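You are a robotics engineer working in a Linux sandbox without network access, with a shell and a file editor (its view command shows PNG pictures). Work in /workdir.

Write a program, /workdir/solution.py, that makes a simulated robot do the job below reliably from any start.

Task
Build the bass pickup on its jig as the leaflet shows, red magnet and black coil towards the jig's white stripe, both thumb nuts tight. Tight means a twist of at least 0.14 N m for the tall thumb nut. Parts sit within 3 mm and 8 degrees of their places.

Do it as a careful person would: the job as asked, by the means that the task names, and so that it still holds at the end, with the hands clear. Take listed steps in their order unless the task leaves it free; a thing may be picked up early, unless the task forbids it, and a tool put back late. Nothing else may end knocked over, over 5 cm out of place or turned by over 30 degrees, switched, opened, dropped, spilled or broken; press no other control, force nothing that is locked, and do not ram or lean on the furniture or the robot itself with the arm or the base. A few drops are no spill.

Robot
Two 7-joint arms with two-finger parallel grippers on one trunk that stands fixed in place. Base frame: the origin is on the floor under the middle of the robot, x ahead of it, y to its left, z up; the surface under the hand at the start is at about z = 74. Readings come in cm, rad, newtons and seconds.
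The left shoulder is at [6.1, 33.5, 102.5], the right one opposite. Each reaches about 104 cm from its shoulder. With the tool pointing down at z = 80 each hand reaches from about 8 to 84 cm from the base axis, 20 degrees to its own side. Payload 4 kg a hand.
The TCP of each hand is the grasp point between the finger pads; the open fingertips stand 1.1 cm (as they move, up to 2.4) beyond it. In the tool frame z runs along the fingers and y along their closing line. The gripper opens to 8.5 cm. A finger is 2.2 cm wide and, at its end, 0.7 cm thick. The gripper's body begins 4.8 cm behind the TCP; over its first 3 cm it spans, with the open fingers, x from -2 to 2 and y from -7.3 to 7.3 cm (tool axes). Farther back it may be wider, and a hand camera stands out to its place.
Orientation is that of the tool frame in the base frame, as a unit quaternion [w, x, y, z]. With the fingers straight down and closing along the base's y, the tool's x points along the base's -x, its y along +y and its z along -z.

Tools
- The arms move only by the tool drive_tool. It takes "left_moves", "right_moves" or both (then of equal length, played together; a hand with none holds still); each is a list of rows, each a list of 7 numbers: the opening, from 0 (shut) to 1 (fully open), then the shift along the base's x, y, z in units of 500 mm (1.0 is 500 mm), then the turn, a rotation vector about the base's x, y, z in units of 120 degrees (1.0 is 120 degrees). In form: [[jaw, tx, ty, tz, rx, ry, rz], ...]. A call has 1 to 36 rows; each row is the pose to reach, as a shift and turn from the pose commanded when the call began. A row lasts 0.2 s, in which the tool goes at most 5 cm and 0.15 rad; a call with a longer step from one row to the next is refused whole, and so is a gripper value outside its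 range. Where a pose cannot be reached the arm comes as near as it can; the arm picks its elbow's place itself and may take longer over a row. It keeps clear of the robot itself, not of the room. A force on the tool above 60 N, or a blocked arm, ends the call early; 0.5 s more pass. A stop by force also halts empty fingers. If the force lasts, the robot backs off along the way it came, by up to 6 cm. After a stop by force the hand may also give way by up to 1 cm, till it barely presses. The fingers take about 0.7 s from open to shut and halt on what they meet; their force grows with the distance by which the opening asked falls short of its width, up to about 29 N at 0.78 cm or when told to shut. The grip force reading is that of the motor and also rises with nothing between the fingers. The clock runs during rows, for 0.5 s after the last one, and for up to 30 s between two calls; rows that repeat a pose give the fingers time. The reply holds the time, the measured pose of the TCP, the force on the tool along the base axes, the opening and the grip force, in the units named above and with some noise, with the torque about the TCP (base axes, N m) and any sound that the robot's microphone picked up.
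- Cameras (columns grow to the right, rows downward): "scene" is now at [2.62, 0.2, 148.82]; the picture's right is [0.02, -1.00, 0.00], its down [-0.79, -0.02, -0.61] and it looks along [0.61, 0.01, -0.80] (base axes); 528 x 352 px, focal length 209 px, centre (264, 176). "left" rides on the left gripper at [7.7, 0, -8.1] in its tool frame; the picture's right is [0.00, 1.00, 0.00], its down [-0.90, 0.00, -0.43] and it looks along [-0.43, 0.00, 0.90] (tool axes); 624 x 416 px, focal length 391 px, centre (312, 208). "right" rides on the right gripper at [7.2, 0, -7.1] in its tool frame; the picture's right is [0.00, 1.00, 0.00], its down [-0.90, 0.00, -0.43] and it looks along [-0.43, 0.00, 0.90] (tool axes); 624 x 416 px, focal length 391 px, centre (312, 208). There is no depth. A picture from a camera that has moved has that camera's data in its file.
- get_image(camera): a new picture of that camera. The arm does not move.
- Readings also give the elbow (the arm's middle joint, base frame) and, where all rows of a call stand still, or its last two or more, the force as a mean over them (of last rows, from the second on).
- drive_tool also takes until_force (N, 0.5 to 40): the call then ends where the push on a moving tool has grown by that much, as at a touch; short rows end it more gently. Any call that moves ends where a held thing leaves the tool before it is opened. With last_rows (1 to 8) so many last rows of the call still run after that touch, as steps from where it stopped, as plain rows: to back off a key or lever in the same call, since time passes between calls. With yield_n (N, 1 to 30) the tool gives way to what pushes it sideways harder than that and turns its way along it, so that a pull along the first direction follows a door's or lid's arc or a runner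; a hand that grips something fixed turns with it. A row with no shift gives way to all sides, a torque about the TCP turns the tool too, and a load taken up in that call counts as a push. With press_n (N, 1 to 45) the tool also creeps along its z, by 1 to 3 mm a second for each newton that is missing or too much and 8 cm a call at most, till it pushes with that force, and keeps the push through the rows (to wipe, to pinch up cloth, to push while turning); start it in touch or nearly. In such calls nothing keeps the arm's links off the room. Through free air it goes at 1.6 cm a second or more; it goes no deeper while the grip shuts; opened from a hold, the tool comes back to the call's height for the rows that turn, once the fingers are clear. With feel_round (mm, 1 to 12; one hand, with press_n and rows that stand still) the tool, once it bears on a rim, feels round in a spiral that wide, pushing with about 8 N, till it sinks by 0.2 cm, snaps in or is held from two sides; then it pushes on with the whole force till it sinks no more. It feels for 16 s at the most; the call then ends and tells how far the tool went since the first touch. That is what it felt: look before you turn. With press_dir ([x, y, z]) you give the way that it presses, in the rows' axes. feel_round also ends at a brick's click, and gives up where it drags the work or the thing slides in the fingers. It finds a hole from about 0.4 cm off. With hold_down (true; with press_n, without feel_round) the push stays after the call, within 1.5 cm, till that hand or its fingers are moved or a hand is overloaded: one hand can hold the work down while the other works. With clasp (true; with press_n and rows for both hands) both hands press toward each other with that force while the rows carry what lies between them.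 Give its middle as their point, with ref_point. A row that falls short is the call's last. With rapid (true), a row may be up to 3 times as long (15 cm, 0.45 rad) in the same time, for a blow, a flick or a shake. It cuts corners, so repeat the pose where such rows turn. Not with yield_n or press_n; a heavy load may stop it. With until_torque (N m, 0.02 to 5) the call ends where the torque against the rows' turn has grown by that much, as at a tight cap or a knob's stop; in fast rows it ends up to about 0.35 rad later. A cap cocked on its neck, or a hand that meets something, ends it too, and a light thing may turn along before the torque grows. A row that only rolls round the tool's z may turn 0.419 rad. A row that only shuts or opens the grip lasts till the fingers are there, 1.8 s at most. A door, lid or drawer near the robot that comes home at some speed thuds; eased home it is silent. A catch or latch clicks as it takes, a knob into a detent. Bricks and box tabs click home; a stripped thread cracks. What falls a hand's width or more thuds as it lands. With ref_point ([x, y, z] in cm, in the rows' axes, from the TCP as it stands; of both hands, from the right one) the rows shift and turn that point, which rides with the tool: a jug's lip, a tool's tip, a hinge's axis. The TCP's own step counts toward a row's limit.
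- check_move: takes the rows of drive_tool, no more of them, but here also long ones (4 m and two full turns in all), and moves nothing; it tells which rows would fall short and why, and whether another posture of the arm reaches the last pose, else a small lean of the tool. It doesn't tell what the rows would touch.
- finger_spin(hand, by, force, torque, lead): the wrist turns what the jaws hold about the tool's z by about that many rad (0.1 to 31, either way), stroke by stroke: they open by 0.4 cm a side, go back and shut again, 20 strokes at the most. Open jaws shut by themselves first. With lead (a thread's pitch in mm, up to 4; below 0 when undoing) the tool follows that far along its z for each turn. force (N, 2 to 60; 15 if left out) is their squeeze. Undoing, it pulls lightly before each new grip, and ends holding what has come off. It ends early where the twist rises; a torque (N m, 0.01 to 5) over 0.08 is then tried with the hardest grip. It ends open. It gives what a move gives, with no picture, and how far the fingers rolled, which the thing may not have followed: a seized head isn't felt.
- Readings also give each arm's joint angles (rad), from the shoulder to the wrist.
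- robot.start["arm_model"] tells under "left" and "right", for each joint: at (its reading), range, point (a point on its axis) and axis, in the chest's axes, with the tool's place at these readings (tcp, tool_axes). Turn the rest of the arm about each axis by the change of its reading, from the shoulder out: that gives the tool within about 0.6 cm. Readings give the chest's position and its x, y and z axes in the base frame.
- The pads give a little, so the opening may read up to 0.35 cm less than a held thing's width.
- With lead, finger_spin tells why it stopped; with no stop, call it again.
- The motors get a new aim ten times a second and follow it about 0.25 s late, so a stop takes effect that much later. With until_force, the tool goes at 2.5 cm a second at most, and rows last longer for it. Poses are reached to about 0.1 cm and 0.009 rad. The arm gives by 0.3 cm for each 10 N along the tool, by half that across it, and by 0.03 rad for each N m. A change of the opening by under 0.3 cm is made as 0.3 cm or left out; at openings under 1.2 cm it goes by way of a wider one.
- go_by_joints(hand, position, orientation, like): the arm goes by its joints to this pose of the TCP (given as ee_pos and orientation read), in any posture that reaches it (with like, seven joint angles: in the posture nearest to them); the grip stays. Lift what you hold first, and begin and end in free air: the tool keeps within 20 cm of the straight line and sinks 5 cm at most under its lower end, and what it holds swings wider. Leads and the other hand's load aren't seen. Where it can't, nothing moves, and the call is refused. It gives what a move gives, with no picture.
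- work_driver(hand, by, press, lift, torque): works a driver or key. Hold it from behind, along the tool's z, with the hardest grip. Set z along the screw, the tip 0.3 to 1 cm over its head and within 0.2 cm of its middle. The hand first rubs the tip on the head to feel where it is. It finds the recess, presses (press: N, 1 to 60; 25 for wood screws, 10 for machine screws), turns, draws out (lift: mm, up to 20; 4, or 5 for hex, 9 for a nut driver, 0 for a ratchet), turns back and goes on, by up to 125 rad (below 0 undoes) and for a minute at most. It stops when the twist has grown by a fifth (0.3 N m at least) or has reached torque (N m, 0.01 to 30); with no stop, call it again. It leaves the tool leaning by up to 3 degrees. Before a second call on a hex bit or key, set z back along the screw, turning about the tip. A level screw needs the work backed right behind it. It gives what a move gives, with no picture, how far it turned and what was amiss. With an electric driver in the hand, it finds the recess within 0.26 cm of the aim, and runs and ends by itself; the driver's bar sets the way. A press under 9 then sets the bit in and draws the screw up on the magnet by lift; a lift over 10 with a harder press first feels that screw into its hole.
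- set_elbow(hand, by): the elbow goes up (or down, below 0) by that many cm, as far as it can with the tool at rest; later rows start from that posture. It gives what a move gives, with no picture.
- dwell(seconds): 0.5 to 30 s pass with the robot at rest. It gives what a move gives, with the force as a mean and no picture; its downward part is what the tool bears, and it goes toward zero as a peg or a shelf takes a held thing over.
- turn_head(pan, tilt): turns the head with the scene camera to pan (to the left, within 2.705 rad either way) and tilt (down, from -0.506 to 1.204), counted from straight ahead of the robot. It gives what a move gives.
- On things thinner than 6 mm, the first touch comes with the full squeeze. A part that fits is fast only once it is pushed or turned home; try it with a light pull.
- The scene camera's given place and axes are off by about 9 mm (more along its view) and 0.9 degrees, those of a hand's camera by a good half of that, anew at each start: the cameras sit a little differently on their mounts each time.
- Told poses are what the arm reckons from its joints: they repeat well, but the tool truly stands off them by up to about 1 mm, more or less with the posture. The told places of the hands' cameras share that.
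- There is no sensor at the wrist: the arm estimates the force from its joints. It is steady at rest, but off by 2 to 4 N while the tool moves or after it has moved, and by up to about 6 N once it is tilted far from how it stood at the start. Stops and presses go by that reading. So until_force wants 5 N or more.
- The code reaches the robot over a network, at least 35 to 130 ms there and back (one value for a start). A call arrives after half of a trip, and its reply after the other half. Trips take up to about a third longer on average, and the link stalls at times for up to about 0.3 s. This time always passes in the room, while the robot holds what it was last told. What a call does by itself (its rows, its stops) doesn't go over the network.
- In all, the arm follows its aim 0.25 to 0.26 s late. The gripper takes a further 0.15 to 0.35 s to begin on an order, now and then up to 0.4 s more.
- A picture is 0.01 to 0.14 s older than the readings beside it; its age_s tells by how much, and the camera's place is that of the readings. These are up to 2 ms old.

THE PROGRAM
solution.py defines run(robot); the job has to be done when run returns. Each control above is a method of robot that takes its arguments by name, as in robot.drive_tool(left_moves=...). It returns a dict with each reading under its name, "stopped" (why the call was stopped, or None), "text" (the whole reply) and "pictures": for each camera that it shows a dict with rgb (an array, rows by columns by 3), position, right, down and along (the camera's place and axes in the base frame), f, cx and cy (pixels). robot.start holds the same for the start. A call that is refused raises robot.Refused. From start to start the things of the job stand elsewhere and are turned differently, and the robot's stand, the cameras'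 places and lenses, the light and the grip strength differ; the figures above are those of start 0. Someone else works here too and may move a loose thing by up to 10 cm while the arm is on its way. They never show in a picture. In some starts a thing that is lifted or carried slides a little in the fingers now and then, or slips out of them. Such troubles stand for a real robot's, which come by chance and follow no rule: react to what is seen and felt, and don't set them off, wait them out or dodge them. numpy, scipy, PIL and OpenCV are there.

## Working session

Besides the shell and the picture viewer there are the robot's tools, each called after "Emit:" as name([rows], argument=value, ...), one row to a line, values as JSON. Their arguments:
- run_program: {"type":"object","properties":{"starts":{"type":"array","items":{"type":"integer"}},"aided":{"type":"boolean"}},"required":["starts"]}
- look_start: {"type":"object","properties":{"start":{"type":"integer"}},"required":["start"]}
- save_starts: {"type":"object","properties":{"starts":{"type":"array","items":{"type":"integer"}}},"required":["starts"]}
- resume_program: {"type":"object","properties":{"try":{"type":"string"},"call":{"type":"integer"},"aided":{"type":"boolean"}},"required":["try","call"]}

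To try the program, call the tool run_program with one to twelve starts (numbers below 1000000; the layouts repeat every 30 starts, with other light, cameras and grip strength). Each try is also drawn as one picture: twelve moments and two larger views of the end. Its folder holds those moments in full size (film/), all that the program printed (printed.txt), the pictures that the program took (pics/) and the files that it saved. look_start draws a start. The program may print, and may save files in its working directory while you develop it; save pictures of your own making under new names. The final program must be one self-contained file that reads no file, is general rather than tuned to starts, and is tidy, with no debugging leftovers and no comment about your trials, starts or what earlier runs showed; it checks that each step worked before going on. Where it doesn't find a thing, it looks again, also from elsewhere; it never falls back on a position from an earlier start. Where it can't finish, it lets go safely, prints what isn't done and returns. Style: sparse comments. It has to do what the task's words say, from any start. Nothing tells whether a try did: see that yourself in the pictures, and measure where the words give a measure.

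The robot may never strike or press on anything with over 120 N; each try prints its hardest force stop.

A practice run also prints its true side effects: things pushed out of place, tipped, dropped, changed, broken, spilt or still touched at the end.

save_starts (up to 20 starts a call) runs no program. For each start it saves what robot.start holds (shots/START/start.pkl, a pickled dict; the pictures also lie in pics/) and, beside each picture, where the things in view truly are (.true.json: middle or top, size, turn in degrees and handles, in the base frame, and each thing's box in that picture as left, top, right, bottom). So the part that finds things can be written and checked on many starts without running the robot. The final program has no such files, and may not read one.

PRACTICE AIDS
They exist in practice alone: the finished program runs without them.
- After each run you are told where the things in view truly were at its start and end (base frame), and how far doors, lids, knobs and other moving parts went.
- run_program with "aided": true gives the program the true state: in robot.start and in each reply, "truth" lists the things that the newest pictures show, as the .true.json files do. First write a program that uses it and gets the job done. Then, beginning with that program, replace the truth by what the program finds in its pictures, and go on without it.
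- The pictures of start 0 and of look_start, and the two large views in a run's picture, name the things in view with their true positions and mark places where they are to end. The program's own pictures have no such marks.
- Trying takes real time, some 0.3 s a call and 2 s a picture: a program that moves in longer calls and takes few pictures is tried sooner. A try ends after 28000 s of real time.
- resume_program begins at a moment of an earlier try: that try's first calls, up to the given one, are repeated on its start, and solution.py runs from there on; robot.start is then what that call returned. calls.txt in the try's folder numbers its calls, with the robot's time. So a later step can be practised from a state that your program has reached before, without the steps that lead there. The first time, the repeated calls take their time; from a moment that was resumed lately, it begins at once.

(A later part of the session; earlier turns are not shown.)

```bash
cd /workdir; ls; ls dev; wc -l dev/p*.py dev/harness.py dev/exp1.py; cat dev/build.sh; cat dev/p1_geom.py dev/p2_fit.py
```

```text
dev
pics
runs
shots
solution.py
start0
base0.py
build.sh
collect.py
dbg.py
exp1.py
harness.py
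m1.py
m2.py
meas.py
mont.py
p1_geom.py
p2_fit.py
p3_models.py
p4_hand.py
p5_kinds.py
p6_find.py
p7_plan.py
p8_job.py
sv.py
  205 dev/p1_geom.py
  150 dev/p2_fit.py
  121 dev/p3_models.py
  232 dev/p4_hand.py
  116 dev/p5_kinds.py
  135 dev/p6_find.py
  224 dev/p7_plan.py
  208 dev/p8_job.py
   80 dev/harness.py
   36 dev/exp1.py
 1507 total
#!/bin/bash
cd /workdir/dev
cat p1_geom.py p2_fit.py p3_models.py p4_hand.py p5_kinds.py p6_find.py p7_plan.py p8_job.py "$@" > ../solution.py
cd ..; python3 -c "import solution" && rm -rf __pycache__
"""Builds the bass pickup on its jig. Lengths are in cm, poses are 4 x 4 matrices."""
import functools
import itertools

import cv2
import numpy as np
from scipy import fft, ndimage, optimize
from scipy.spatial.transform import Rotation

X, Y, Z = np.eye(3)
SIDES = ("left", "right")


# ---------------------------------------------------------------- geometry

def unit(v):
    v = np.asarray(v, float)
    return v / (np.linalg.norm(v, axis=-1, keepdims=True) + 1e-12)


def turn(vector):
    return cv2.Rodrigues(np.asarray(vector, float))[0]


def turn_of(rotation):
    return Rotation.from_matrix(rotation[:3, :3]).as_rotvec()


def pose(position=(0, 0, 0), rotation=None):
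    t = np.eye(4)
    t[:3, 3] = position
    if rotation is not None:
        t[:3, :3] = rotation
    return t


def flat(x, y, z, yaw=0.0):
    return pose((x, y, z), turn(yaw * Z))


def inv(t):
    return pose(-t[:3, :3].T @ t[:3, 3], t[:3, :3].T)


def apply(t, points):
    return np.asarray(points, float) @ t[:3, :3].T + t[:3, 3]


def shifted(t, by):
    return pose(t[:3, 3] + by, t[:3, :3])


def nudged(t, step):
    """The pose moved by step[:3] and turned about its own origin by step[3:]."""
    return pose(t[:3, 3] + step[:3], turn(step[3:]) @ t[:3, :3])


def difference(a, b):
    """The step that takes b to a."""
    return np.r_[a[:3, 3] - b[:3, 3], turn_of(a[:3, :3] @ b[:3, :3].T)]


def yaw_of(t):
    return np.arctan2(t[1, 0], t[0, 0])


def wrap(angle, period=2 * np.pi):
    return (angle + period / 2) % period - period / 2


def angle_between(a, b):
    return np.arccos(np.clip(unit(a) @ unit(b), -1, 1))


def frame(z_axis, x_hint):
    z = unit(z_axis)
    y = unit(np.cross(z, x_hint))
    return np.column_stack([np.cross(y, z), y, z])


def spread(length, step):
    count = max(1, int(length / step + 0.513))
    return (np.arange(count) + 0.5) / count


def outline(length, width, radius, step):
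    """Points round a rectangle with rounded corners, and their tangents."""
    points, tangents = [], []
    half = np.array([length / 2 - radius, width / 2 - radius, 0])
    for k, sign in enumerate([(1, 1, 0), (-1, 1, 0), (-1, -1, 0), (1, -1, 0)]):
        corner = half * sign
        if radius > 0.1:
            for a in (k + spread(max(radius * np.pi / 2, 2 * step), step)) * np.pi / 2:
                points.append(corner + radius * np.array([np.cos(a), np.sin(a), 0]))
                tangents.append([-np.sin(a), np.cos(a), 0])
        out, along = (Y, -X, -Y, X)[k], (-X, -Y, X, Y)[k]
        run = 2 * half[k % 2]
        if run > 0.05:
            for s in spread(run, step):
                points.append(corner + radius * out + s * run * along)
                tangents.append(along)
    return np.array(points), np.array(tangents, float)


class Shape:
    """A rigid thing: the edges that a camera sees, and convex solids."""

    def __init__(self, step=0.3):
        self.step = step
        self.points, self.tangents = np.zeros((0, 3)), np.zeros((0, 3))
        self.rods = []
        self.solids = []

    def edge(self, points, tangents):
        self.points = np.vstack([self.points, points])
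        self.tangents = np.vstack([self.tangents, np.broadcast_to(tangents, np.shape(points))])
        return self

    def line(self, a, b):
        a, b = np.array(a, float), np.array(b, float)
        return self.edge(a + spread(np.linalg.norm(b - a), self.step)[:, None] * (b - a), unit(b - a))

    def rim(self, length, width, radius, z, at=(0, 0)):
        points, tangents = outline(length, width, radius, self.step * (0.6 if length < 2.5 else 1))
        return self.edge(points + (*at, z), tangents)

    def ring(self, diameter, z, at=(0, 0)):
        return self.rim(diameter, diameter, diameter / 2, z, at)

    def solid(self, length, width, radius, low, high, at=(0, 0)):
        a = np.arange(0, 16, 1 if radius > 0.3 else 2 if radius > 0.1 else 4) * np.pi / 8
        normals = np.column_stack([np.cos(a), np.sin(a), 0 * a])
        reach = np.abs(normals) @ (length / 2 - radius, width / 2 - radius, 0) + radius + normals @ (*at, 0)
        centre = np.array([*at, (low + high) / 2])
        self.solids.append((np.vstack([normals, Z, -Z]), np.r_[reach, high, -low], centre,
                            np.linalg.norm([length, width, high - low]) / 2))
        return self

    def block(self, length, width, radius, low, high, at=(0, 0)):
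        self.solid(length, width, radius, low, high, at)
        self.rim(length, width, radius, low, at).rim(length, width, radius, high, at)
        if radius <= 0.1 and high - low > 0.5:
            for sx, sy in itertools.product((-0.5, 0.5), repeat=2):
                x, y = at[0] + sx * length, at[1] + sy * width
                self.line((x, y, low), (x, y, high))
        return self

    def rod(self, diameter, low, high, at=(0, 0)):
        heights = low + (high - low) * spread(high - low, self.step * 0.6)
        self.rods.append((flat(*at, 0), diameter / 2, heights))
        return self.solid(diameter, diameter, diameter / 2, low, high, at)

    def add(self, other, t, edges=True):
        r = t[:3, :3]
        if edges:
            self.edge(apply(t, other.points), other.tangents @ r.T)
            self.rods += [(t @ place, radius, heights) for place, radius, heights in other.rods]
        self.solids += [(n @ r.T, d + n @ r.T @ t[:3, 3], apply(t, c), size) for n, d, c, size in other.solids]
        return self

    def edges(self, eye):
        """Edge points and tangents, with the outlines that rods have from this eye."""
        points, tangents = [self.points], [self.tangents]
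        for place, radius, heights in self.rods:
            e = apply(inv(place), eye)
            half = np.arccos(min(1.0, radius / (np.hypot(e[0], e[1]) + 1e-9)))
            for a in np.arctan2(e[1], e[0]) + np.array([-half, half]):
                points.append(apply(place, heights[:, None] * Z + radius * np.array([np.cos(a), np.sin(a), 0])))
                tangents.append(np.tile(place[:3, 2], (len(heights), 1)))
        return np.vstack(points), np.vstack(tangents)

    def hides(self, points, eye, grow=-0.025):
        """Which of the points lie behind a solid, seen from the eye."""
        hidden = np.zeros(len(points), bool)
        rays = eye - points
        ways = unit(rays)
        for normals, reach, centre, size in self.solids:
            near = np.flatnonzero(np.linalg.norm(np.cross(ways, eye - centre), axis=1) < size + abs(grow))
            if not len(near):
                continue
            room, rate = reach + grow - points[near] @ normals.T, rays[near] @ normals.T
            s = room / np.where(np.abs(rate) < 1e-9, 1e-9, rate)
            enter = np.where(rate <= -1e-9, s, 0).max(1).clip(0)
            leave = np.where(rate > -1e-9, s, 1).min(1).clip(None, 1)
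            hidden[near] |= enter < leave
        return hidden

    def heights(self, points, floor):
        """The top of the solids over each point, or the floor."""
        best = np.full(len(points), float(floor))
        for normals, reach, _, _ in self.solids:
            room, up = reach - points[:, :2] @ normals[:, :2].T, normals[:, 2] > 1e-3
            top = (room[:, up] / normals[up, 2]).min(1)
            best = np.where((top[:, None] * normals[:, 2] < room + 0.005).all(1), np.maximum(best, top), best)
        return best

    def distance(self, points, within=3.0):
        """How far each point is from the solids, below 0 inside them."""
        best = np.full(len(points), within)
        middle = points.mean(0)
        radius = np.linalg.norm(points - middle, axis=1).max()
        for normals, reach, centre, size in self.solids:
            if np.linalg.norm(centre - middle) < radius + size + within:
                best = np.minimum(best, (points @ normals.T - reach).max(1))
        return best


# ---------------------------------------------------------------- fitting shapes to pictures

class View:
    """One picture of a hand's camera. The camera's mount belongs to the hand and is refined there."""

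    def __init__(self, hand, picture, tool, gap):
        self.hand, self.tool, self.gap = hand, tool, gap
        self.rgb = np.ascontiguousarray(picture["rgb"])
        self.f, self.centre = picture["f"], np.array([picture["cx"], picture["cy"]]) - 0.5
        self.size = np.array(self.rgb.shape[1::-1])
        self.fingers = fingers(gap)
        self._slopes = self._open = None
        sample = self.rgb[:300:4, ::4].reshape(-1, 3) + 1.0
        self.greys = sample[(np.abs(np.log(sample[:, 0] / sample[:, 2])) < 0.26) & (np.abs(sample[:, 1] - 125) < 80)]
        self.light = np.median(self.greys[:, 1]) if len(self.greys) > 500 else 150.0

    @property
    def camera(self):
        return self.tool @ self.hand.mount

    def pixels(self, points):
        c = apply(inv(self.camera), points)
        return self.f * c[..., :2] / np.maximum(c[..., 2:], 0.1) + self.centre

    def rays(self, pixels):
        p = (np.asarray(pixels, float) - self.centre) / self.f
        return np.concatenate([p, np.ones_like(p[..., :1])], -1) @ self.camera[:3, :3].T

    def on_plane(self, pixels, z):
        eye, rays = self.camera[:3, 3], self.rays(pixels)
        return eye + rays * (z - eye[2]) / np.minimum(rays[..., 2:], -1e-3)

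    def shows(self, points, margin=4, grow=0.08):
        uv = self.pixels(points)
        inside = ((uv > margin) & (uv < self.size - 1 - margin)).all(1)
        local, eye = apply(inv(self.tool), points), self.hand.mount[:3, 3]
        return inside & ~self.fingers.hides(local, eye, grow)

    def redraw(self, points, blur=0.0):
        """The colours at a grid of points, and as a fourth channel whether they are in sight."""
        if self._open is None:
            self._open = np.full(self.rgb.shape[:2], 255, np.uint8)
            for length, width, low, high, at in finger_boxes(self.gap):
                corners = itertools.product(at[0] + np.array([-0.5, 0.5]) * (length + 0.2),
                                            at[1] + np.array([-0.5, 0.5]) * (width + 0.2), (low, high + 0.1))
                hull = cv2.convexHull(self.pixels(apply(self.tool, list(corners))).astype(np.int32))
                cv2.fillConvexPoly(self._open, hull, 0)
        image = np.dstack([self.rgb, self._open]).astype(np.float32)
        if blur > 0.3:
            image = cv2.GaussianBlur(image, (0, 0), blur)
        return cv2.remap(image, self.pixels(points).astype(np.float32), None, cv2.INTER_LINEAR)

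    def tones(self, rgb):
        """Brightness, redness and yellowness against the table."""
        level = np.log((rgb[..., :3] + 3) / (self.hand.grey + 3))
        return rgb[..., 1] / self.light, level[..., 0] - level[..., 1], level[..., 1] - level[..., 2]

    def slopes(self):
        if self._slopes is None:
            image = cv2.GaussianBlur(self.rgb.astype(np.float32), (0, 0), 0.6)
            light = cv2.GaussianBlur(image.max(2), (0, 0), 3)[..., None] + 40
            self._slopes = [(cv2.Scharr(image, -1, *d) / (32 * light)).astype(np.float16) for d in ((1, 0), (0, 1))]
        return self._slopes

    def profile(self, uv, normal, reach):
        """The strength of edges that cross each normal, at whole pixels within reach."""
        steps = np.arange(-reach - 1, reach + 2)
        at = uv[:, None] + steps[:, None] * normal[:, None]
        low = np.maximum(at.min((0, 1)).astype(int) - 1, 0)
        high = np.maximum(at.max((0, 1)).astype(int) + 3, low + 2)
        at = (at - low).astype(np.float32)
        gx, gy = (cv2.remap(g[low[1]:high[1], low[0]:high[0]].astype(np.float32), at, None, cv2.INTER_LINEAR)
                  for g in self.slopes())
        nx, ny = normal[:, 0, None, None], normal[:, 1, None, None]
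        across, along = np.linalg.norm(gx * nx + gy * ny, axis=2), np.linalg.norm(gy * nx - gx * ny, axis=2)
        return across, along


def edge_samples(view, shape, t, screen=None):
    """The visible edge points of a shape at pose t, and their normals in the picture."""
    eye = view.camera[:3, 3]
    local_eye = apply(inv(t), eye)
    local, tangents = shape.edges(local_eye)
    points = apply(t, local)
    uv = view.pixels(points)
    run = (view.pixels(points + 0.01 * tangents @ t[:3, :3].T) - uv) * np.linalg.norm(points - eye, axis=1)[:, None]
    front = ~shape.hides(local, local_eye) & (np.linalg.norm(run, axis=1) > 0.002 * view.f)
    keep = front & view.shows(points)
    if screen is not None and keep.any():
        keep[keep] = ~screen.hides(points[keep], eye, 0.03)
    normal = unit(run[keep])[:, ::-1] * (1, -1)
    return points[keep], uv[keep], normal, keep.sum() / max(front.sum(), 1)


def match_edges(view, uv, normal, sigma):
    """For each sample the offset to its likely edge, and the belief that it has one."""
    reach = int(np.ceil(2.5 * sigma + 1))
    across, along = view.profile(uv, normal, reach)
    a, b, c = across[:, :-2], across[:, 1:-1], across[:, 2:]
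    peak = (b > a) & (b >= c)
    offset = np.arange(-reach, reach + 1) + np.where(peak, 0.5 * (a - c) / np.minimum(a - 2 * b + c, -1e-9), 0)
    strength = np.maximum(b - 1.2 * along[:, 1:-1] - 0.008, 0) * peak
    weight = strength / (strength + 0.03) * np.exp(-0.5 * (offset / sigma) ** 2)
    total = weight.sum(1)
    return (weight * offset).sum(1) / (total + 1e-9), total / (total + 0.15), weight.max(1)


def pixel_gradient(view, points, normal):
    """How each sample moves along its normal, in pixels, as its point moves in the room."""
    camera = view.camera
    c = apply(inv(camera), points)
    g = np.column_stack([normal, -(normal * c[:, :2]).sum(1) / c[:, 2]]) * view.f / c[:, 2:]
    return g @ camera[:3, :3].T


class Fit:
    def __init__(self, t, score, seen, covariance):
        self.pose, self.score, self.seen, self.covariance = t, score, seen, covariance


COARSE, MEDIUM, FINE = (9, 7, 5, 4, 3, 2, 1.5, 1, 1, 0.8), (4, 3, 2, 1.5, 1, 1, 0.8), (2, 1.5, 1, 0.8, 0.8)


def fit(shape, start, views, doubt, sigmas=MEDIUM, screen=None, prior=None):
    """Moves a shape till its edges lie on those of the views.

    doubt holds the six standard deviations of the prior pose (or is its 6 x 6 covariance).
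    """
    t, prior = start, start if prior is None else prior
    stiffness = np.linalg.inv(doubt) if np.ndim(doubt) == 2 else np.diag(1 / np.square(doubt))
    for sigma in (*sigmas, None):
        h, g = stiffness.copy(), stiffness @ difference(prior, t)
        quality, seen = [], 0.0
        for view in views:
            points, uv, normal, share = edge_samples(view, shape, t, screen)
            if len(points) < 4:
                continue
            offset, belief, best = match_edges(view, uv, normal, sigma or 1.0)
            gradient = pixel_gradient(view, points, normal)
            jacobian = np.hstack([gradient, np.cross(points - t[:3, 3], gradient)])
            weight = belief / (0.8 + 0.5 * (sigma or 1.0)) ** 2
            h += jacobian.T @ (jacobian * weight[:, None])
            g += jacobian.T @ (weight * offset)
            quality.append(best)
            seen += share
        if sigma:
            t = nudged(t, np.linalg.solve(h, g))
    return Fit(t, np.concatenate(quality).mean() if quality else 0.0, seen, np.linalg.inv(h))
```

```bash
cd /workdir; cat dev/p3_models.py dev/p4_hand.py
```

```text
# ---------------------------------------------------------------- the things

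TABLE = 74.0
JIG_HEIGHT, PLATE_THICKNESS, BOARD = 1.2, 0.15, 0.8
BOLT, STUD, POST, ROW, PITCH = 9.7, 6.4, 4.3, 1.15, 1.9
STUD_HEIGHT, POST_HEIGHT = 1.87, 3.2
FULL_GAP, RELEASE = 8.5, 0.4


def make_jig():
    """Origin in the middle of the top, the stripe on the side of -y."""
    s = Shape().solid(17, 8, 0, -JIG_HEIGHT, 0).rim(16.9, 7.98, 0, -0.01)
    for y, z in ((-2.72, 0.02), (-4.01, 0.02), (-4.01, -0.86)):
        s.line((-8.05, y, z), (8.05, y, z))
    for k in (-1, 1):
        s.line((k * 8.05, -4.01, 0.02), (k * 8.05, -2.72, 0.02))
        s.rod(0.5, 0, STUD_HEIGHT - 0.3, (k * STUD, 0)).ring(0.31, STUD_HEIGHT, (k * STUD, 0))
        s.solid(2.4, 2.32, 0, -JIG_HEIGHT, -0.8, (k * 9.45, 0)).rim(2.4, 2.32, 0, -0.8, (k * 9.45, 0))
        s.ring(0.87, -0.5, (k * BOLT, 0))
    return s


def make_plate():
    s = Shape().solid(14.4, 5, 0.6, 0, PLATE_THICKNESS).rim(14.4, 5, 0.6, PLATE_THICKNESS)
    for k in (-1, 1):
        s.ring(0.6, PLATE_THICKNESS, (k * STUD, 0))
        for row in (-ROW, ROW):
            s.rod(0.38, PLATE_THICKNESS, POST_HEIGHT - 0.2, (k * POST, row))
    return s


def make_coil():
    s = Shape().solid(9.8, 2.15, 0.95, 0, 1.4).rim(9.8, 2.15, 0.95, 1.4).rim(9.8, 2.15, 0.95, 0.04)
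    for k in (-1, 1):
        s.ring(0.42, 1.4, (k * POST, 0))
    for k in range(4):
        s.ring(0.96, 1.4, ((k - 1.5) * PITCH, 0))
    return s


def make_cover():
    s = Shape().block(10.58, 5, 0, 0, 3.28)
    for k in (-1, 1):
        s.solid(2.1, 1.8, 0.25, 0, 0.18, (k * 6.1, 0)).rim(2.1, 1.8, 0.25, 0.18, (k * 6.1, 0))
        s.ring(0.68, 0.18, (k * STUD, 0))
        for j in range(4):
            s.ring(1.1, 3.28, ((j - 1.5) * PITCH, k * ROW))
    return s


def make_pole():
    return Shape().rod(0.94, 0.08, 2.32).solid(0.8, 0.8, 0.4, 0, 2.4).ring(0.85, 2.4).ring(0.85, 0)


def make_nut():
    s = Shape().rod(0.92, 0, 3.48).rod(1.96, 3.48, 4.58)
    return s.ring(1.9, 4.58).ring(1.9, 3.48).ring(0.9, 0).ring(0.9, 1.82)


def make_magnet():
    return Shape().block(7.4, 1.08, 0, 0, 1.0)


def make_pole_board():
    s = Shape(0.6).solid(17, 23, 0, 0, BOARD).rim(17, 23, 0, BOARD)
    s.solid(16, 7.2, 0, BOARD, 1.7, (0, -7.1)).rim(16, 7.2, 0, 1.7, (0, -7.1))
    for k, y in itertools.product(range(-2, 3), (-5.2, -9.0)):
        s.ring(1.1, 1.7, (3.2 * k, y))
    return s


def make_cover_board():
    s = Shape(0.6).solid(19, 24, 0, 0, BOARD).rim(19, 24, 0, BOARD)
    for x in (-3.55, 3.55):
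        s.solid(0.8, 6, 0, BOARD, 1.5, (x, 1.65)).rim(0.8, 6, 0, 1.5, (x, 1.65))
    return s


def tip(gap):
    """How far the fingertips stand beyond the TCP."""
    return 2.43 - 0.095 * (gap / 2 - 0.5) ** 2


def finger_boxes(gap):
    """Length, width, low, high and middle of the boxes that make up the fingers, in the tool's frame."""
    end, boxes = tip(gap), []
    for k in (-1, 1):
        boxes += [(2.2, 0.7, end - 3.8, end, (0, k * (gap / 2 + 0.35))),
                  (1.6, 0.6, end - 3.8, end - 0.6, (0, k * (gap / 2 + 1.0))),
                  (3.0, 1.5, end - 7, end - 3.5, (0, k * (gap / 2 + 0.7))),
                  (3.2, 2.2, end - 7, end - 4.1, (0, k * (gap / 2 + 2.3)))]
    return boxes


BODY_BOXES = [(4, 14.6, -8.5, -4.8, (0, 0)), (7.8, 8.4, -10.5, -8.2, (0, 0)), (7.8, 7.8, -21, -10.2, (0, 0)),
              (9.4, 9.4, -34, -21, (0, 0)), (2.4, 4.2, -12, -8.2, (-4.4, 0)), (6.8, 4.6, -12.5, -7.6, (7.0, 0)),
              (5, 10, -17.2, -13.5, (6, 0))]


def boxes_shape(boxes):
    s = Shape()
    for length, width, low, high, at in boxes:
        s.solid(length, width, 0, low, high, at)
    return s


def fingers(gap):
    return boxes_shape(finger_boxes(gap))


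def boxes_skin(boxes, step):
    """Points on the faces of boxes."""
    skin = []
    for length, width, low, high, at in boxes:
        size = np.array([length, width, high - low])
        axes = [np.linspace(-0.5, 0.5, int(np.ceil(s / step)) + 1) for s in size]
        grid = np.stack(np.meshgrid(*axes), -1).reshape(-1, 3)
        skin.append(grid[np.abs(grid).max(1) > 0.499] * size + (*at, (low + high) / 2))
    return np.vstack(skin)


# ---------------------------------------------------------------- arms

class Trouble(Exception):
    """A step did not work out."""


LENS = np.array([7.7, 0, -8.05])
HOME_TURN = np.diag([-1.0, 1.0, -1.0])


def upright(position, yaw, lean=0.0):
    """A tool pose with the fingers down and the camera looking along yaw; lean tips the fingers that way."""
    return pose(position, turn(yaw * Z) @ turn(-lean * Y) @ HOME_TURN)


def between(a, b, shift=3.5, angle=0.13, way=None):
    """Poses from a (left out) to b. way is the turn about the vertical that is to be part of it."""
    if way is None:
        way = 0.0
    rest = turn_of(b[:3, :3] @ (turn(way * Z) @ a[:3, :3]).T)
    line = b[:3, 3] - a[:3, 3]
    count = int(max(1, np.ceil(np.linalg.norm(line) / shift), np.ceil((abs(way) + np.linalg.norm(rest)) / angle)))
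    own = (turn(way * Z) @ a[:3, :3]).T @ rest
    return [pose(a[:3, 3] + s * line, turn(s * way * Z) @ a[:3, :3] @ turn(s * own))
            for s in np.arange(1, count + 1) / count]


class Arm:
    """The kinematics of one arm."""

    def __init__(self, model, chest):
        self.rest = np.array(model["at"])
        self.limits = np.array(model["range"])
        self.points = apply(chest, model["point"])
        self.axes = unit(np.array(model["axis"]) @ chest[:3, :3].T)
        tool = Rotation.from_matrix(np.array(model["tool_axes"]).T).as_matrix()
        self.tool = chest @ pose(model["tcp"], tool)
        self.shoulder, self.wrist = self.points[1], apply(inv(self.tool), self.points[5])
        self.span = np.linalg.norm(np.diff(self.points[[1, 3, 5]], axis=0), axis=1).sum()

    def forward(self, q):
        """The tool's pose, its Jacobian and a point on each joint."""
        r, p = np.eye(3), np.zeros(3)
        points, axes = np.empty((7, 3)), np.empty((7, 3))
        for i in range(7):
            points[i], axes[i] = r @ self.points[i] + p, r @ self.axes[i]
            r = r @ turn(self.axes[i] * (q[i] - self.rest[i]))
            p = points[i] - r @ self.points[i]
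        t = pose(p, r) @ self.tool
        return t, np.vstack([np.cross(axes, t[:3, 3] - points).T / 30, axes.T]), points

    def reach(self, target, q, free=slice(None), rounds=25):
        q = np.array(q, float)
        for _ in range(rounds):
            t, jacobian, _ = self.forward(q)
            error = np.r_[(target[:3, 3] - t[:3, 3]) / 30, cv2.Rodrigues(target[:3, :3] @ t[:3, :3].T)[0].ravel()]
            if np.abs(error).max() < 2e-3:
                return q
            j = jacobian[:, free]
            step = j.T @ np.linalg.solve(j @ j.T + 1e-3 * np.eye(6), error)
            q[free] += step * min(1, 0.7 / np.abs(step).max())
        return None

    def margin(self, q):
        """How far the joints are from their stops and from a stretched elbow or wrist."""
        return min((q - self.limits[:, 0]).min(), (self.limits[:, 1] - q).min(), abs(q[5]) - 0.1, q[3] - 0.15)

    def posture(self, target):
        """Joint angles for a tool pose with the elbow high, and their cost; None if out of reach."""
        if np.linalg.norm(apply(target, self.wrist) - self.shoulder) > self.span:
            return None
        q = self.rest.copy()
        q[[1, 2, 3, 4, 5]] = 0.7, 0, 1.4, 0, 1.0
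        arm, aim = self.forward(q)[0][:3, 3] - self.points[0], target[:3, 3] - self.points[0]
        q[0] += self.axes[0, 2] * wrap(np.arctan2(aim[1], aim[0]) - np.arctan2(arm[1], arm[0]))
        t, jacobian, _ = self.forward(q)
        own = t[:3, :3].T @ target[:3, :3]
        q[6] += np.sign(jacobian[3:, 6] @ t[:3, 2]) * np.arctan2(own[1, 0] - own[0, 1], own[0, 0] + own[1, 1])
        best = None
        for swivel in (0, 0.5, -0.5, 1.0, -1.0):
            if best is not None and best[1] <= 0.5 * swivel ** 2:
                break
            q[2] = swivel
            found = self.reach(target, q, [0, 1, 3, 4, 5, 6])
            if found is None:
                if swivel == 0 and np.linalg.norm(aim) > 70:
                    break
                continue
            if swivel == 0:
                q = found.copy()
            if found[5] < 0:
                found[[4, 5, 6]] = found[4] + np.pi, -found[5], found[6] + np.pi
            found = wrap(found)
            margin = self.margin(found)
            cost = 0.5 * swivel ** 2 + 12 * max(0, 0.45 - margin) ** 2
            if margin > 0.1 and found[1] > -0.3 and abs(found[4]) < 2.3 and (best is None or cost < best[1]):
                best = found, cost
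        return best

    def follow(self, q, path):
        """The joint angles along a path, as far as it can be followed."""
        postures = []
        for t in path:
            q = self.reach(t, q, rounds=8)
            if q is None or self.margin(q) < 0.02:
                break
            postures.append(q)
        return postures


class Hand:
    def __init__(self, robot, side):
        self.robot, self.side = robot, side
        self.sign = 1 if side == "left" else -1
        start = robot.start
        self.arm = Arm(start["arm_model"][side], pose(start["chest position"], np.array(start["chest axes"]).T))
        self.reading = {}
        self.note(start)
        self.told_turn = self.tool[:3, :3].T @ self.camera_turn(start["pictures"][side])
        self.nominal = pose(LENS, self.told_turn)
        self.mount = self.nominal.copy()
        self.jaw, self.load = 1.0, None
        self.grey = np.full(3, 150.0)

    @staticmethod
    def camera_turn(picture):
        return Rotation.from_matrix(np.column_stack([picture[k] for k in ("right", "down", "along")])).as_matrix()

    def note(self, reply):
        self.reading.update({k[len(self.side) + 1:]: v for k, v in reply.items() if k.startswith(self.side + "_")})
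        w, x, y, z = self.reading["orientation"]
        self.tool = pose(self.reading["ee_pos"], Rotation.from_quat([x, y, z, w]).as_matrix())
        self.joints, self.gap = np.array(self.reading["joint angles"]), self.reading["finger_gap"]
        self.stopped, self.text = reply.get("stopped"), reply.get("text", "")
        return reply

    def drive(self, path, gap=None, rest=0, **options):
        """Follows the poses and stays at the last for some rows. False if the move was cut short."""
        if gap is not None:
            self.jaw = float(np.clip(gap / FULL_GAP, 0, 1))
        origin, path = self.tool, list(path) + [path[-1]] * rest
        while path:
            steps = []
            while path and len(steps) < 36 and np.linalg.norm(difference(path[0], origin)[3:]) < 2.9:
                last = path.pop(0)
                steps.append(difference(last, origin))
            rows = [[self.jaw, *(s[:3] / 50).tolist(), *(s[3:] / np.radians(120)).tolist()] for s in steps]
            self.note(self.robot.drive_tool(**{self.side + "_moves": rows}, **options))
            if self.stopped:
                return False
            origin = last
        return True

    def move(self, target, gap=None, rest=2, shift=3.5, **options):
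        return self.drive(between(self.tool, target, shift), gap, rest, **options)

    def grip(self, gap):
        self.drive([self.tool], gap)

    def near(self, target, shift=0.4, angle=0.04):
        error = difference(target, self.tool)
        return np.linalg.norm(error[:3]) < shift and np.linalg.norm(error[3:]) < angle

    def swing(self, target, joints):
        x, y, z, w = Rotation.from_matrix(target[:3, :3]).as_quat().tolist()
        try:
            self.note(self.robot.go_by_joints(hand=self.side, position=target[:3, 3].tolist(),
                                              orientation=[w, x, y, z], like=joints.tolist()))
        except self.robot.Refused as refusal:
            raise Trouble(f"the {self.side} arm cannot change its posture: {refusal}") from None

    def route(self, target, free):
        """The lowest free path up, across and down, and the joints at its end; None if there is none to follow."""
        quaternion = Rotation.from_matrix(target[:3, :3] @ self.tool[:3, :3].T).as_quat()
        way = wrap(2 * np.arctan2(quaternion[2], quaternion[3]))
        for angle in (way, way - np.sign(way) * 2 * np.pi):
            for lift in (None, 0, 1.5, 3, 5, 8, 12):
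                height = 0 if lift is None else max(self.tool[2, 3], target[2, 3]) + lift
                up, over = (shifted(t, max(0, height - t[2, 3]) * Z) for t in (self.tool, target))
                if not all(free(t) for t in [up] + between(up, over, 1.8, 0.15, angle)):
                    continue
                rise = between(self.tool, up, 2.5) if up[2, 3] > self.tool[2, 3] + 0.1 else []
                sink = between(over, target, 2.0) if over[2, 3] > target[2, 3] + 0.1 else []
                path = rise + between(up, over, way=angle) + sink
                postures = self.arm.follow(self.joints, path)
                if len(postures) == len(path):
                    return path, postures[-1]
                break
        return None

    def travel(self, target, free, gap=None):
        """Takes the tool to a pose through the poses that count as free. A lost load ends the move."""
        goal = self.arm.posture(target)
        if goal is None:
            raise Trouble(f"the {self.side} arm cannot reach {target[:3, 3].round()}")
        route = self.route(target, free)
        if route is not None and np.abs(route[1] - goal[0]).max() < 1.0:
            self.carry(route[0], gap)
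            if self.near(target):
                return
        middle = (self.tool[:3, 3] + target[:3, 3]) / 2
        clearing = np.array([np.clip(middle[0], 42, 52), np.clip(middle[1] * self.sign, -5, 25) * self.sign, TABLE + 19])
        for leg in (pose(clearing, self.tool[:3, :3]), pose(clearing, target[:3, :3]), target):
            route = self.route(leg, free)
            posture = self.arm.posture(leg)
            if leg is not target and self.near(pose(clearing, self.tool[:3, :3]), 3) and posture is not None:
                if route is None or np.abs(route[1] - posture[0]).max() > 0.5:
                    self.swing(leg, posture[0])
                    continue
            if route is None:
                raise Trouble(f"the {self.side} arm finds no way to {target[:3, 3].round()}")
            self.carry(route[0], gap)
        if not self.near(target, 0.6, 0.06):
            raise Trouble(f"the {self.side} arm fell short of {target[:3, 3].round()}")

    def carry(self, path, gap=None, **options):
        self.drive(path, gap, rest=2, **options)
        if self.load is not None and self.gap < self.load.width - 0.45:
            raise Trouble(f"the {self.load.thing.kind.name} slipped out of the fingers")

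    def look(self):
        picture = self.robot.get_image(camera=self.side)["pictures"][self.side]
        tool = pose(self.tool[:3, 3], self.camera_turn(picture) @ self.told_turn.T)
        return View(self, picture, tool, self.gap)

    def aimed(self, point, distance, yaw, slant):
        """The tool pose from which the camera sees a point in mid-picture, looking along yaw and slant off plumb."""
        lean = slant - np.arccos(self.nominal[2, 2])
        camera = upright((0, 0, 0), yaw, lean) @ self.nominal
        return upright(point - distance * camera[:3, 2] - camera[:3, 3], yaw, lean)
```

```bash
cd /workdir; cat dev/p5_kinds.py dev/p6_find.py
```

```text
# ---------------------------------------------------------------- how the parts lie and are held

class Hold:
    """A tool pose in the frame of a lie."""

    def __init__(self, width, level, low, along, lean, yaw, cost):
        self.width, self.lean, self.cost = width, lean, cost
        tool = upright((0, 0, 0), 0, lean)
        pad = apply(tool, [(x, 0, tip(width) - z) for x in np.linspace(-1.1, 1.1, 23) for z in np.linspace(0, 3.7, 38)])
        rise = low - pad[:, 2].min()
        touching = pad[np.argsort(np.abs(pad[:, 2] + rise - level))[:12]]
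        self.tool = flat(along, 0, rise, yaw) @ shifted(tool, -touching[:, 0].mean() * X)


def holds(width, level, lows, alongs, leans=(0, 10, -10, 20, -20, 30, -30), yaws=(0,)):
    """Holds that press at the height level, with the fingertips down to one of the lows; the first are preferred."""
    found = []
    for (rank, low), along, lean, yaw in itertools.product(enumerate(lows), alongs, leans, yaws):
        cost = 0.6 * rank + 0.25 * abs(abs(along) - abs(alongs[0])) + 0.05 * abs(abs(lean) - abs(leans[0]))
        found.append(Hold(width, level, low, along, np.radians(lean), yaw, cost))
    return sorted(found, key=lambda hold: hold.cost)


class Lie:
    """A way in which a part rests, in a level frame on its support. rest is the upright part's pose in it."""

    def __init__(self, shape, spins, top, holds=(), turning_holds=(), rest=np.eye(4), rolls=False):
        self.shape = Shape().add(shape, rest)
        self.twins = [flat(0, 0, 0, 2 * np.pi * k / spins) for k in range(spins)]
        self.top, self.holds, self.turning_holds, self.rest, self.rolls = top, holds, turning_holds, rest, rolls
        self.outline, tangents = self.shape.edges(1000 * Z)
        self.radius = np.linalg.norm(self.outline[:, :2], axis=1).max()
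        seen = ~self.shape.hides(self.outline, 1000 * Z) & (np.abs(tangents[:, 2]) < 0.7)
        seen &= np.abs(self.outline[:, 2] - top) < 0.7
        self.plan, self.plan_normals = self.outline[seen], np.arctan2(tangents[seen, 0], -tangents[seen, 1])
        across = np.arange(-9, 9.1, 0.15 if self.radius < 4 else 0.4)
        grid = np.stack(np.meshgrid(across, across, [top - 0.1]), -1).reshape(-1, 3)
        depth = -self.shape.distance(grid)
        self.face = grid[depth > 0.6 * min(depth.max(), 0.4)] + 0.1 * Z
        self.sole = self.face * (1, 1, 0)
        self.sole[:, 2] = -Shape().add(self.shape, np.diag([1, 1, -1, 1])).heights(self.face, -top)
        self.middle = np.average(self.face, 0, top - self.sole[:, 2] + 0.01)


class Kind:
    """entry is the height over its seat at which a part first meets the work; drop, from how high it may be let go.

    colour tests the brightness, redness and yellowness of its face against those of the table.
    """

    def __init__(self, name, colour, lies, count=1, entry=0.0, drop=0.0):
        self.name, self.colour, self.lies, self.upright = name, colour, lies, lies[0]
        self.count, self.entry, self.drop = count, entry, drop


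class Thing:
    def __init__(self, kind, lie, t, score=1.0):
        self.kind, self.lie, self.pose, self.score = kind, lie, t, score
        self.placed = False

    @property
    def position(self):
        return self.pose[:3, 3]

    @property
    def outline(self):
        return apply(self.pose, self.lie.outline)


def wooden(light, red, yellow):
    return (red > 0.06) & (red < 0.34) & (yellow > 0.1) & (yellow < 0.5)


def covered(light, red, yellow):
    rough = cv2.morphologyEx(np.log(light + 0.1), cv2.MORPH_GRADIENT, np.ones((5, 5))) > 0.22
    return rough | (np.abs(light - 0.84) > 0.49) | (np.abs(red) > 0.12) | (np.abs(yellow) > 0.13)


def brassy(light, red, yellow):
    return (yellow > 0.38) & (red < 0.5) & (yellow > 1.6 * red)


def neutral(red, yellow):
    return (np.abs(red) < 0.16) & (np.abs(yellow) < 0.16)


def dark(light, red, yellow):
    return neutral(red, yellow) & (light < 1.3)


ALONG = (0, 1.2, -1.2, 2.4, -2.4)
MAGNET_LIES = [Lie(make_magnet(), 2, 1.0, holds(1.08, 0.8, (0.4, 0.2, 0.55), ALONG)),
               Lie(make_magnet(), 2, 1.08, holds(1.0, 0.8, (0.3, 0.55), ALONG),
                   holds(7.4, 0.6, (0.12,), (0,), (-50, -54), (-np.pi / 2,)), pose((0, 0.5, 0.54), turn(np.pi / 2 * X)))]
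COIL_LIES = [Lie(make_coil(), 2, 1.4, holds(2.15, 1.1, (0.5, 0.8), ALONG))]
POLE_LIES = [Lie(make_pole(), 24, 2.4, holds(0.94, 2.1, (1.5,), (0,), (0, 10, -10, 20, -20))),
             Lie(make_pole(), 2, 0.6, holds(0.94, 0.47, (0.12,), (0, 0.6, -0.6)),
                 holds(0.94, 0.47, (0.1,), (0.55,), (-48, -52)), pose((-1.2, 0, 0.47), turn(np.pi / 2 * Y)), True)]
NUT_LIES = [Lie(make_nut(), 24, 4.58, holds(1.96, 4.1, (3.5,), (0,), (0,))),
            Lie(make_nut(), 1, 0.9, holds(1.96, 1.05, (0.25, 0.6), (1.7, 2.3), yaws=(0, np.pi)),
                holds(1.96, 1.05, (0.2,), (1.7,), (-44, -50, -38)), pose((-2.3, 0, 0.455), turn(1.422 * Y)), True)]

JIG = Kind("jig", lambda light, red, yellow: red > 0.12, [Lie(make_jig(), 1, 0.0)])
BOARDS = (make_pole_board(), make_cover_board())
PLATE = Kind("base plate", lambda light, red, yellow: brassy(light, red, yellow) | (light > 1.4),
             [Lie(make_plate(), 2, 0.15, holds(2.68, 2.0, (0.6, 1.3), (POST, -POST)))], entry=STUD_HEIGHT, drop=0.3)
RED = Kind("red magnet", lambda light, red, yellow: (red > 0.47) & (yellow < 0.25), MAGNET_LIES, entry=0.3, drop=0.45)
BLUE = Kind("blue magnet", lambda light, red, yellow: (red < -0.12) & (yellow < -0.2), MAGNET_LIES, entry=0.3, drop=0.45)
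BLACK = Kind("black coil", dark, COIL_LIES, entry=POST_HEIGHT - 1.15, drop=1.3)
CREAM = Kind("cream coil", lambda light, red, yellow: (light > 1.3) & (yellow < 0.35), COIL_LIES, entry=BLACK.entry, drop=1.3)
POLE = Kind("pole piece", lambda light, red, yellow: neutral(red, yellow) & (light > 0.85), POLE_LIES, 8, 1.4, 0.7)
COVER = Kind("cover", dark, [Lie(make_cover(), 2, 3.28, holds(5.0, 2.4, (1.2, 2.0), ALONG))], entry=2.4, drop=0.3)
NUT = Kind("thumb nut", brassy, NUT_LIES, 2, STUD_HEIGHT - 0.33)
PARTS = (PLATE, COVER, BLACK, CREAM, RED, BLUE, NUT, POLE)


# ---------------------------------------------------------------- finding things

SCALE = 7.0


class Chart:
    """A view redrawn as seen from straight above on a level plane, with its edges by direction."""

    def __init__(self, view, z, middle=None, reach=30.0):
        corners = view.on_plane(np.array([(0, 0), (0, 1), (1, 0), (1, 1)]) * view.size, z)[:, :2]
        middle = view.on_plane(view.centre, z)[:2] if middle is None else middle[:2]
        self.low = np.maximum(corners.min(0), middle - reach)
        size = np.maximum((np.minimum(corners.max(0), middle + reach) - self.low) * SCALE, 2).astype(int)
        self.view, self.z = view, z
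        points = self.point(np.stack(np.meshgrid(np.arange(size[0]), np.arange(size[1])), -1))
        shrink = view.f / (view.camera[2, 3] - z) / SCALE
        image = view.redraw(points, 0.4 * shrink)
        self.tones = view.tones(image)
        light = cv2.GaussianBlur(image[..., :3].max(2), (0, 0), 2)[..., None] + 40
        gx, gy = (cv2.Scharr(image[..., :3], -1, *d) / (32 * light) for d in ((1, 0), (0, 1)))
        edges = np.dstack([(gx * gx - gy * gy).sum(2), (2 * gx * gy).sum(2)])
        strength = np.sqrt(np.linalg.norm(edges, axis=2, keepdims=True)) + 1e-6
        valid = cv2.erode(image[..., 3], np.ones((3, 3), np.uint8))[..., None] > 250
        edges = (valid * edges / (strength ** 2 + 0.045 ** 2)).astype(np.float32)
        self.edges = np.moveaxis(valid * (edges - cv2.GaussianBlur(edges, (0, 0), 3.5)), 2, 0)

    def point(self, cells):
        xy = self.low + cells / SCALE
        return np.concatenate([xy, np.full_like(xy[..., :1], self.z)], -1)


class Ground:
    """All views redrawn on one level grid."""
    CELL = 0.25

    def __init__(self, views, z):
        self.points = np.stack(np.meshgrid(np.arange(32, 100, self.CELL), np.arange(-70, 60, self.CELL), [z]), -1)[:, :, 0]
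        images = [view.redraw(self.points, 1.0) for view in views]
        self.tones = [view.tones(image) for view, image in zip(views, images)]
        self.sight = np.array([cv2.erode(image[..., 3], np.ones((5, 5))) > 250 for image in images])

    def patches(self, test, share, allowed=True):
        """(middle, length, width, yaw) of the wide patches that pass a test in this share of the views."""
        passed = (np.array([test(*tones) for tones in self.tones]) & self.sight).sum(0)
        mask = ((passed > share * self.sight.sum(0)) & allowed).astype(np.uint8)
        mask = ndimage.binary_fill_holes(cv2.morphologyEx(mask, cv2.MORPH_CLOSE, np.ones((4, 4), np.uint8)))
        mask = cv2.morphologyEx(mask.astype(np.uint8), cv2.MORPH_OPEN, cv2.getStructuringElement(cv2.MORPH_ELLIPSE, (15, 15)))
        boxes = map(cv2.minAreaRect, cv2.findContours(mask, cv2.RETR_EXTERNAL, cv2.CHAIN_APPROX_NONE)[0])
        return [(self.points[0, 0, :2] + np.array(middle) * self.CELL, *np.array(size) * self.CELL, np.radians(degrees))
                for middle, size, degrees in boxes]


def scan(charts, lie, count, least, colour=None, yaws=None):
    """For each chart the best (score, chart, point, yaw) at which the outline of a lie fits its edges."""
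    if yaws is None:
        period = 2 * np.pi / len(lie.twins)
        yaws = period * spread(period, min(0.36 / lie.radius, 0.26))
    size = np.max([chart.edges.shape[1:] for chart in charts], axis=0)
    size = [fft.next_fast_len(int(max(n, 2 * lie.radius * SCALE) + 8), True) for n in size]
    spectra = fft.rfft2(np.array([np.pad(chart.edges, [(0, 0), *((0, a - b) for a, b in zip(size, chart.edges.shape[1:]))])
                                  for chart in charts]))
    best = np.full((len(charts), *size), -1, np.float32)
    turned = np.zeros_like(best)
    for yaw in yaws:
        cells = -(lie.plan @ turn(yaw * Z).T)[:, :2] * SCALE
        pattern = np.zeros((2, *size), np.float32)
        for corner, (k, wave) in itertools.product(itertools.product((0, 1), repeat=2), enumerate((np.cos, np.sin))):
            cell = np.floor(cells).astype(int) + corner
            share = np.prod(1 - np.abs(cells - cell), axis=1) / len(cells)
            np.add.at(pattern[k], (cell[:, 1], cell[:, 0]), share * wave(2 * (lie.plan_normals + yaw)))
        pattern = fft.rfft2(pattern)
        for spectrum, top, way in zip(spectra, best, turned):
            score = fft.irfft2(spectrum[0] * pattern[0] + spectrum[1] * pattern[1], size)
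            way[score > top] = yaw
            np.maximum(top, score, out=top)
    found = []
    for chart, top, way in zip(charts, best, turned):
        if colour is not None:
            share = cv2.GaussianBlur(colour(*chart.tones).astype(np.float32), (0, 0), SCALE * min(0.15 * lie.radius, 0.3))
            top = top[:share.shape[0], :share.shape[1]] * (share > 0.4)
        rows, columns = np.nonzero((top == cv2.dilate(top, np.ones((11, 11), np.uint8))) & (top > least))
        for k in np.argsort(-top[rows, columns])[:count]:
            r, c = rows[k], columns[k]
            found.append((top[r, c], chart, chart.point(np.array([c, r], float)), way[r, c]))
    return sorted(found, key=lambda item: -item[0])


def colour_share(thing, views, screen=None):
    """How much of a thing's face has the colour of its kind."""
    face, shares = apply(thing.pose, thing.lie.face), []
    for view in views:
        seen = view.shows(face)
        if screen is not None:
            seen &= ~screen.hides(face, view.camera[:3, 3], 0.03)
        if seen.mean() > 0.25:
            u, v = view.pixels(face[seen]).round().astype(int).T
            shares.append(thing.kind.colour(*view.tones(view.rgb[v, u].astype(float))).mean())
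    return np.mean(shares) if shares else 0.0


def turned_doubt(rotation, shifts, turns):
    """The covariance of a pose from standard deviations along the axes of a rotation."""
    axes = np.kron(np.eye(2), rotation[:3, :3])
    return axes @ np.diag(np.square([*shifts, *turns])) @ axes.T


def calibrate(hand, views, jig):
    """Finds how the camera sits on the hand from several views of the jig, and returns the jig's pose."""
    lie = JIG.upright
    for first in (True, False):
        fits = []
        for view in views:
            start = jig
            if first:
                found = scan([Chart(view, jig[2, 3], jig[:3, 3], 14)], lie, 1, 0.1, yaws=yaw_of(jig) + np.array([-0.025, 0, 0.025]))
                if not found:
                    continue
                start = flat(*found[0][2], found[0][3])
            result = fit(lie.shape, start, [view], (0.5, 0.5, 0.8, 0.03, 0.03, 0.03), COARSE if first else FINE)
            if result.score > 0.25:
                fits.append((view, inv(view.camera) @ result.pose, np.linalg.inv(np.linalg.cholesky(
                    result.covariance + np.diag(np.square([0.02] * 3 + [0.001] * 3))))))
        if len(fits) < 3:
            raise Trouble(f"the {hand.side} camera saw too little of the jig")

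        def errors(x):
            mount, t = nudged(hand.nominal, x[:6]), flat(*x[6:])
            return np.concatenate([weight @ difference(view.tool @ mount @ seen, t) for view, seen, weight in fits]
                                  + [x[:3] / 0.6, x[3:6] / 0.01, [(x[8] - TABLE - JIG_HEIGHT) / 0.06]])

        x = optimize.least_squares(errors, np.r_[np.zeros(6), jig[:3, 3], yaw_of(jig)], loss="soft_l1", f_scale=2).x
        hand.mount, jig = nudged(hand.nominal, x[:6]), flat(*x[6:])
    return jig
```

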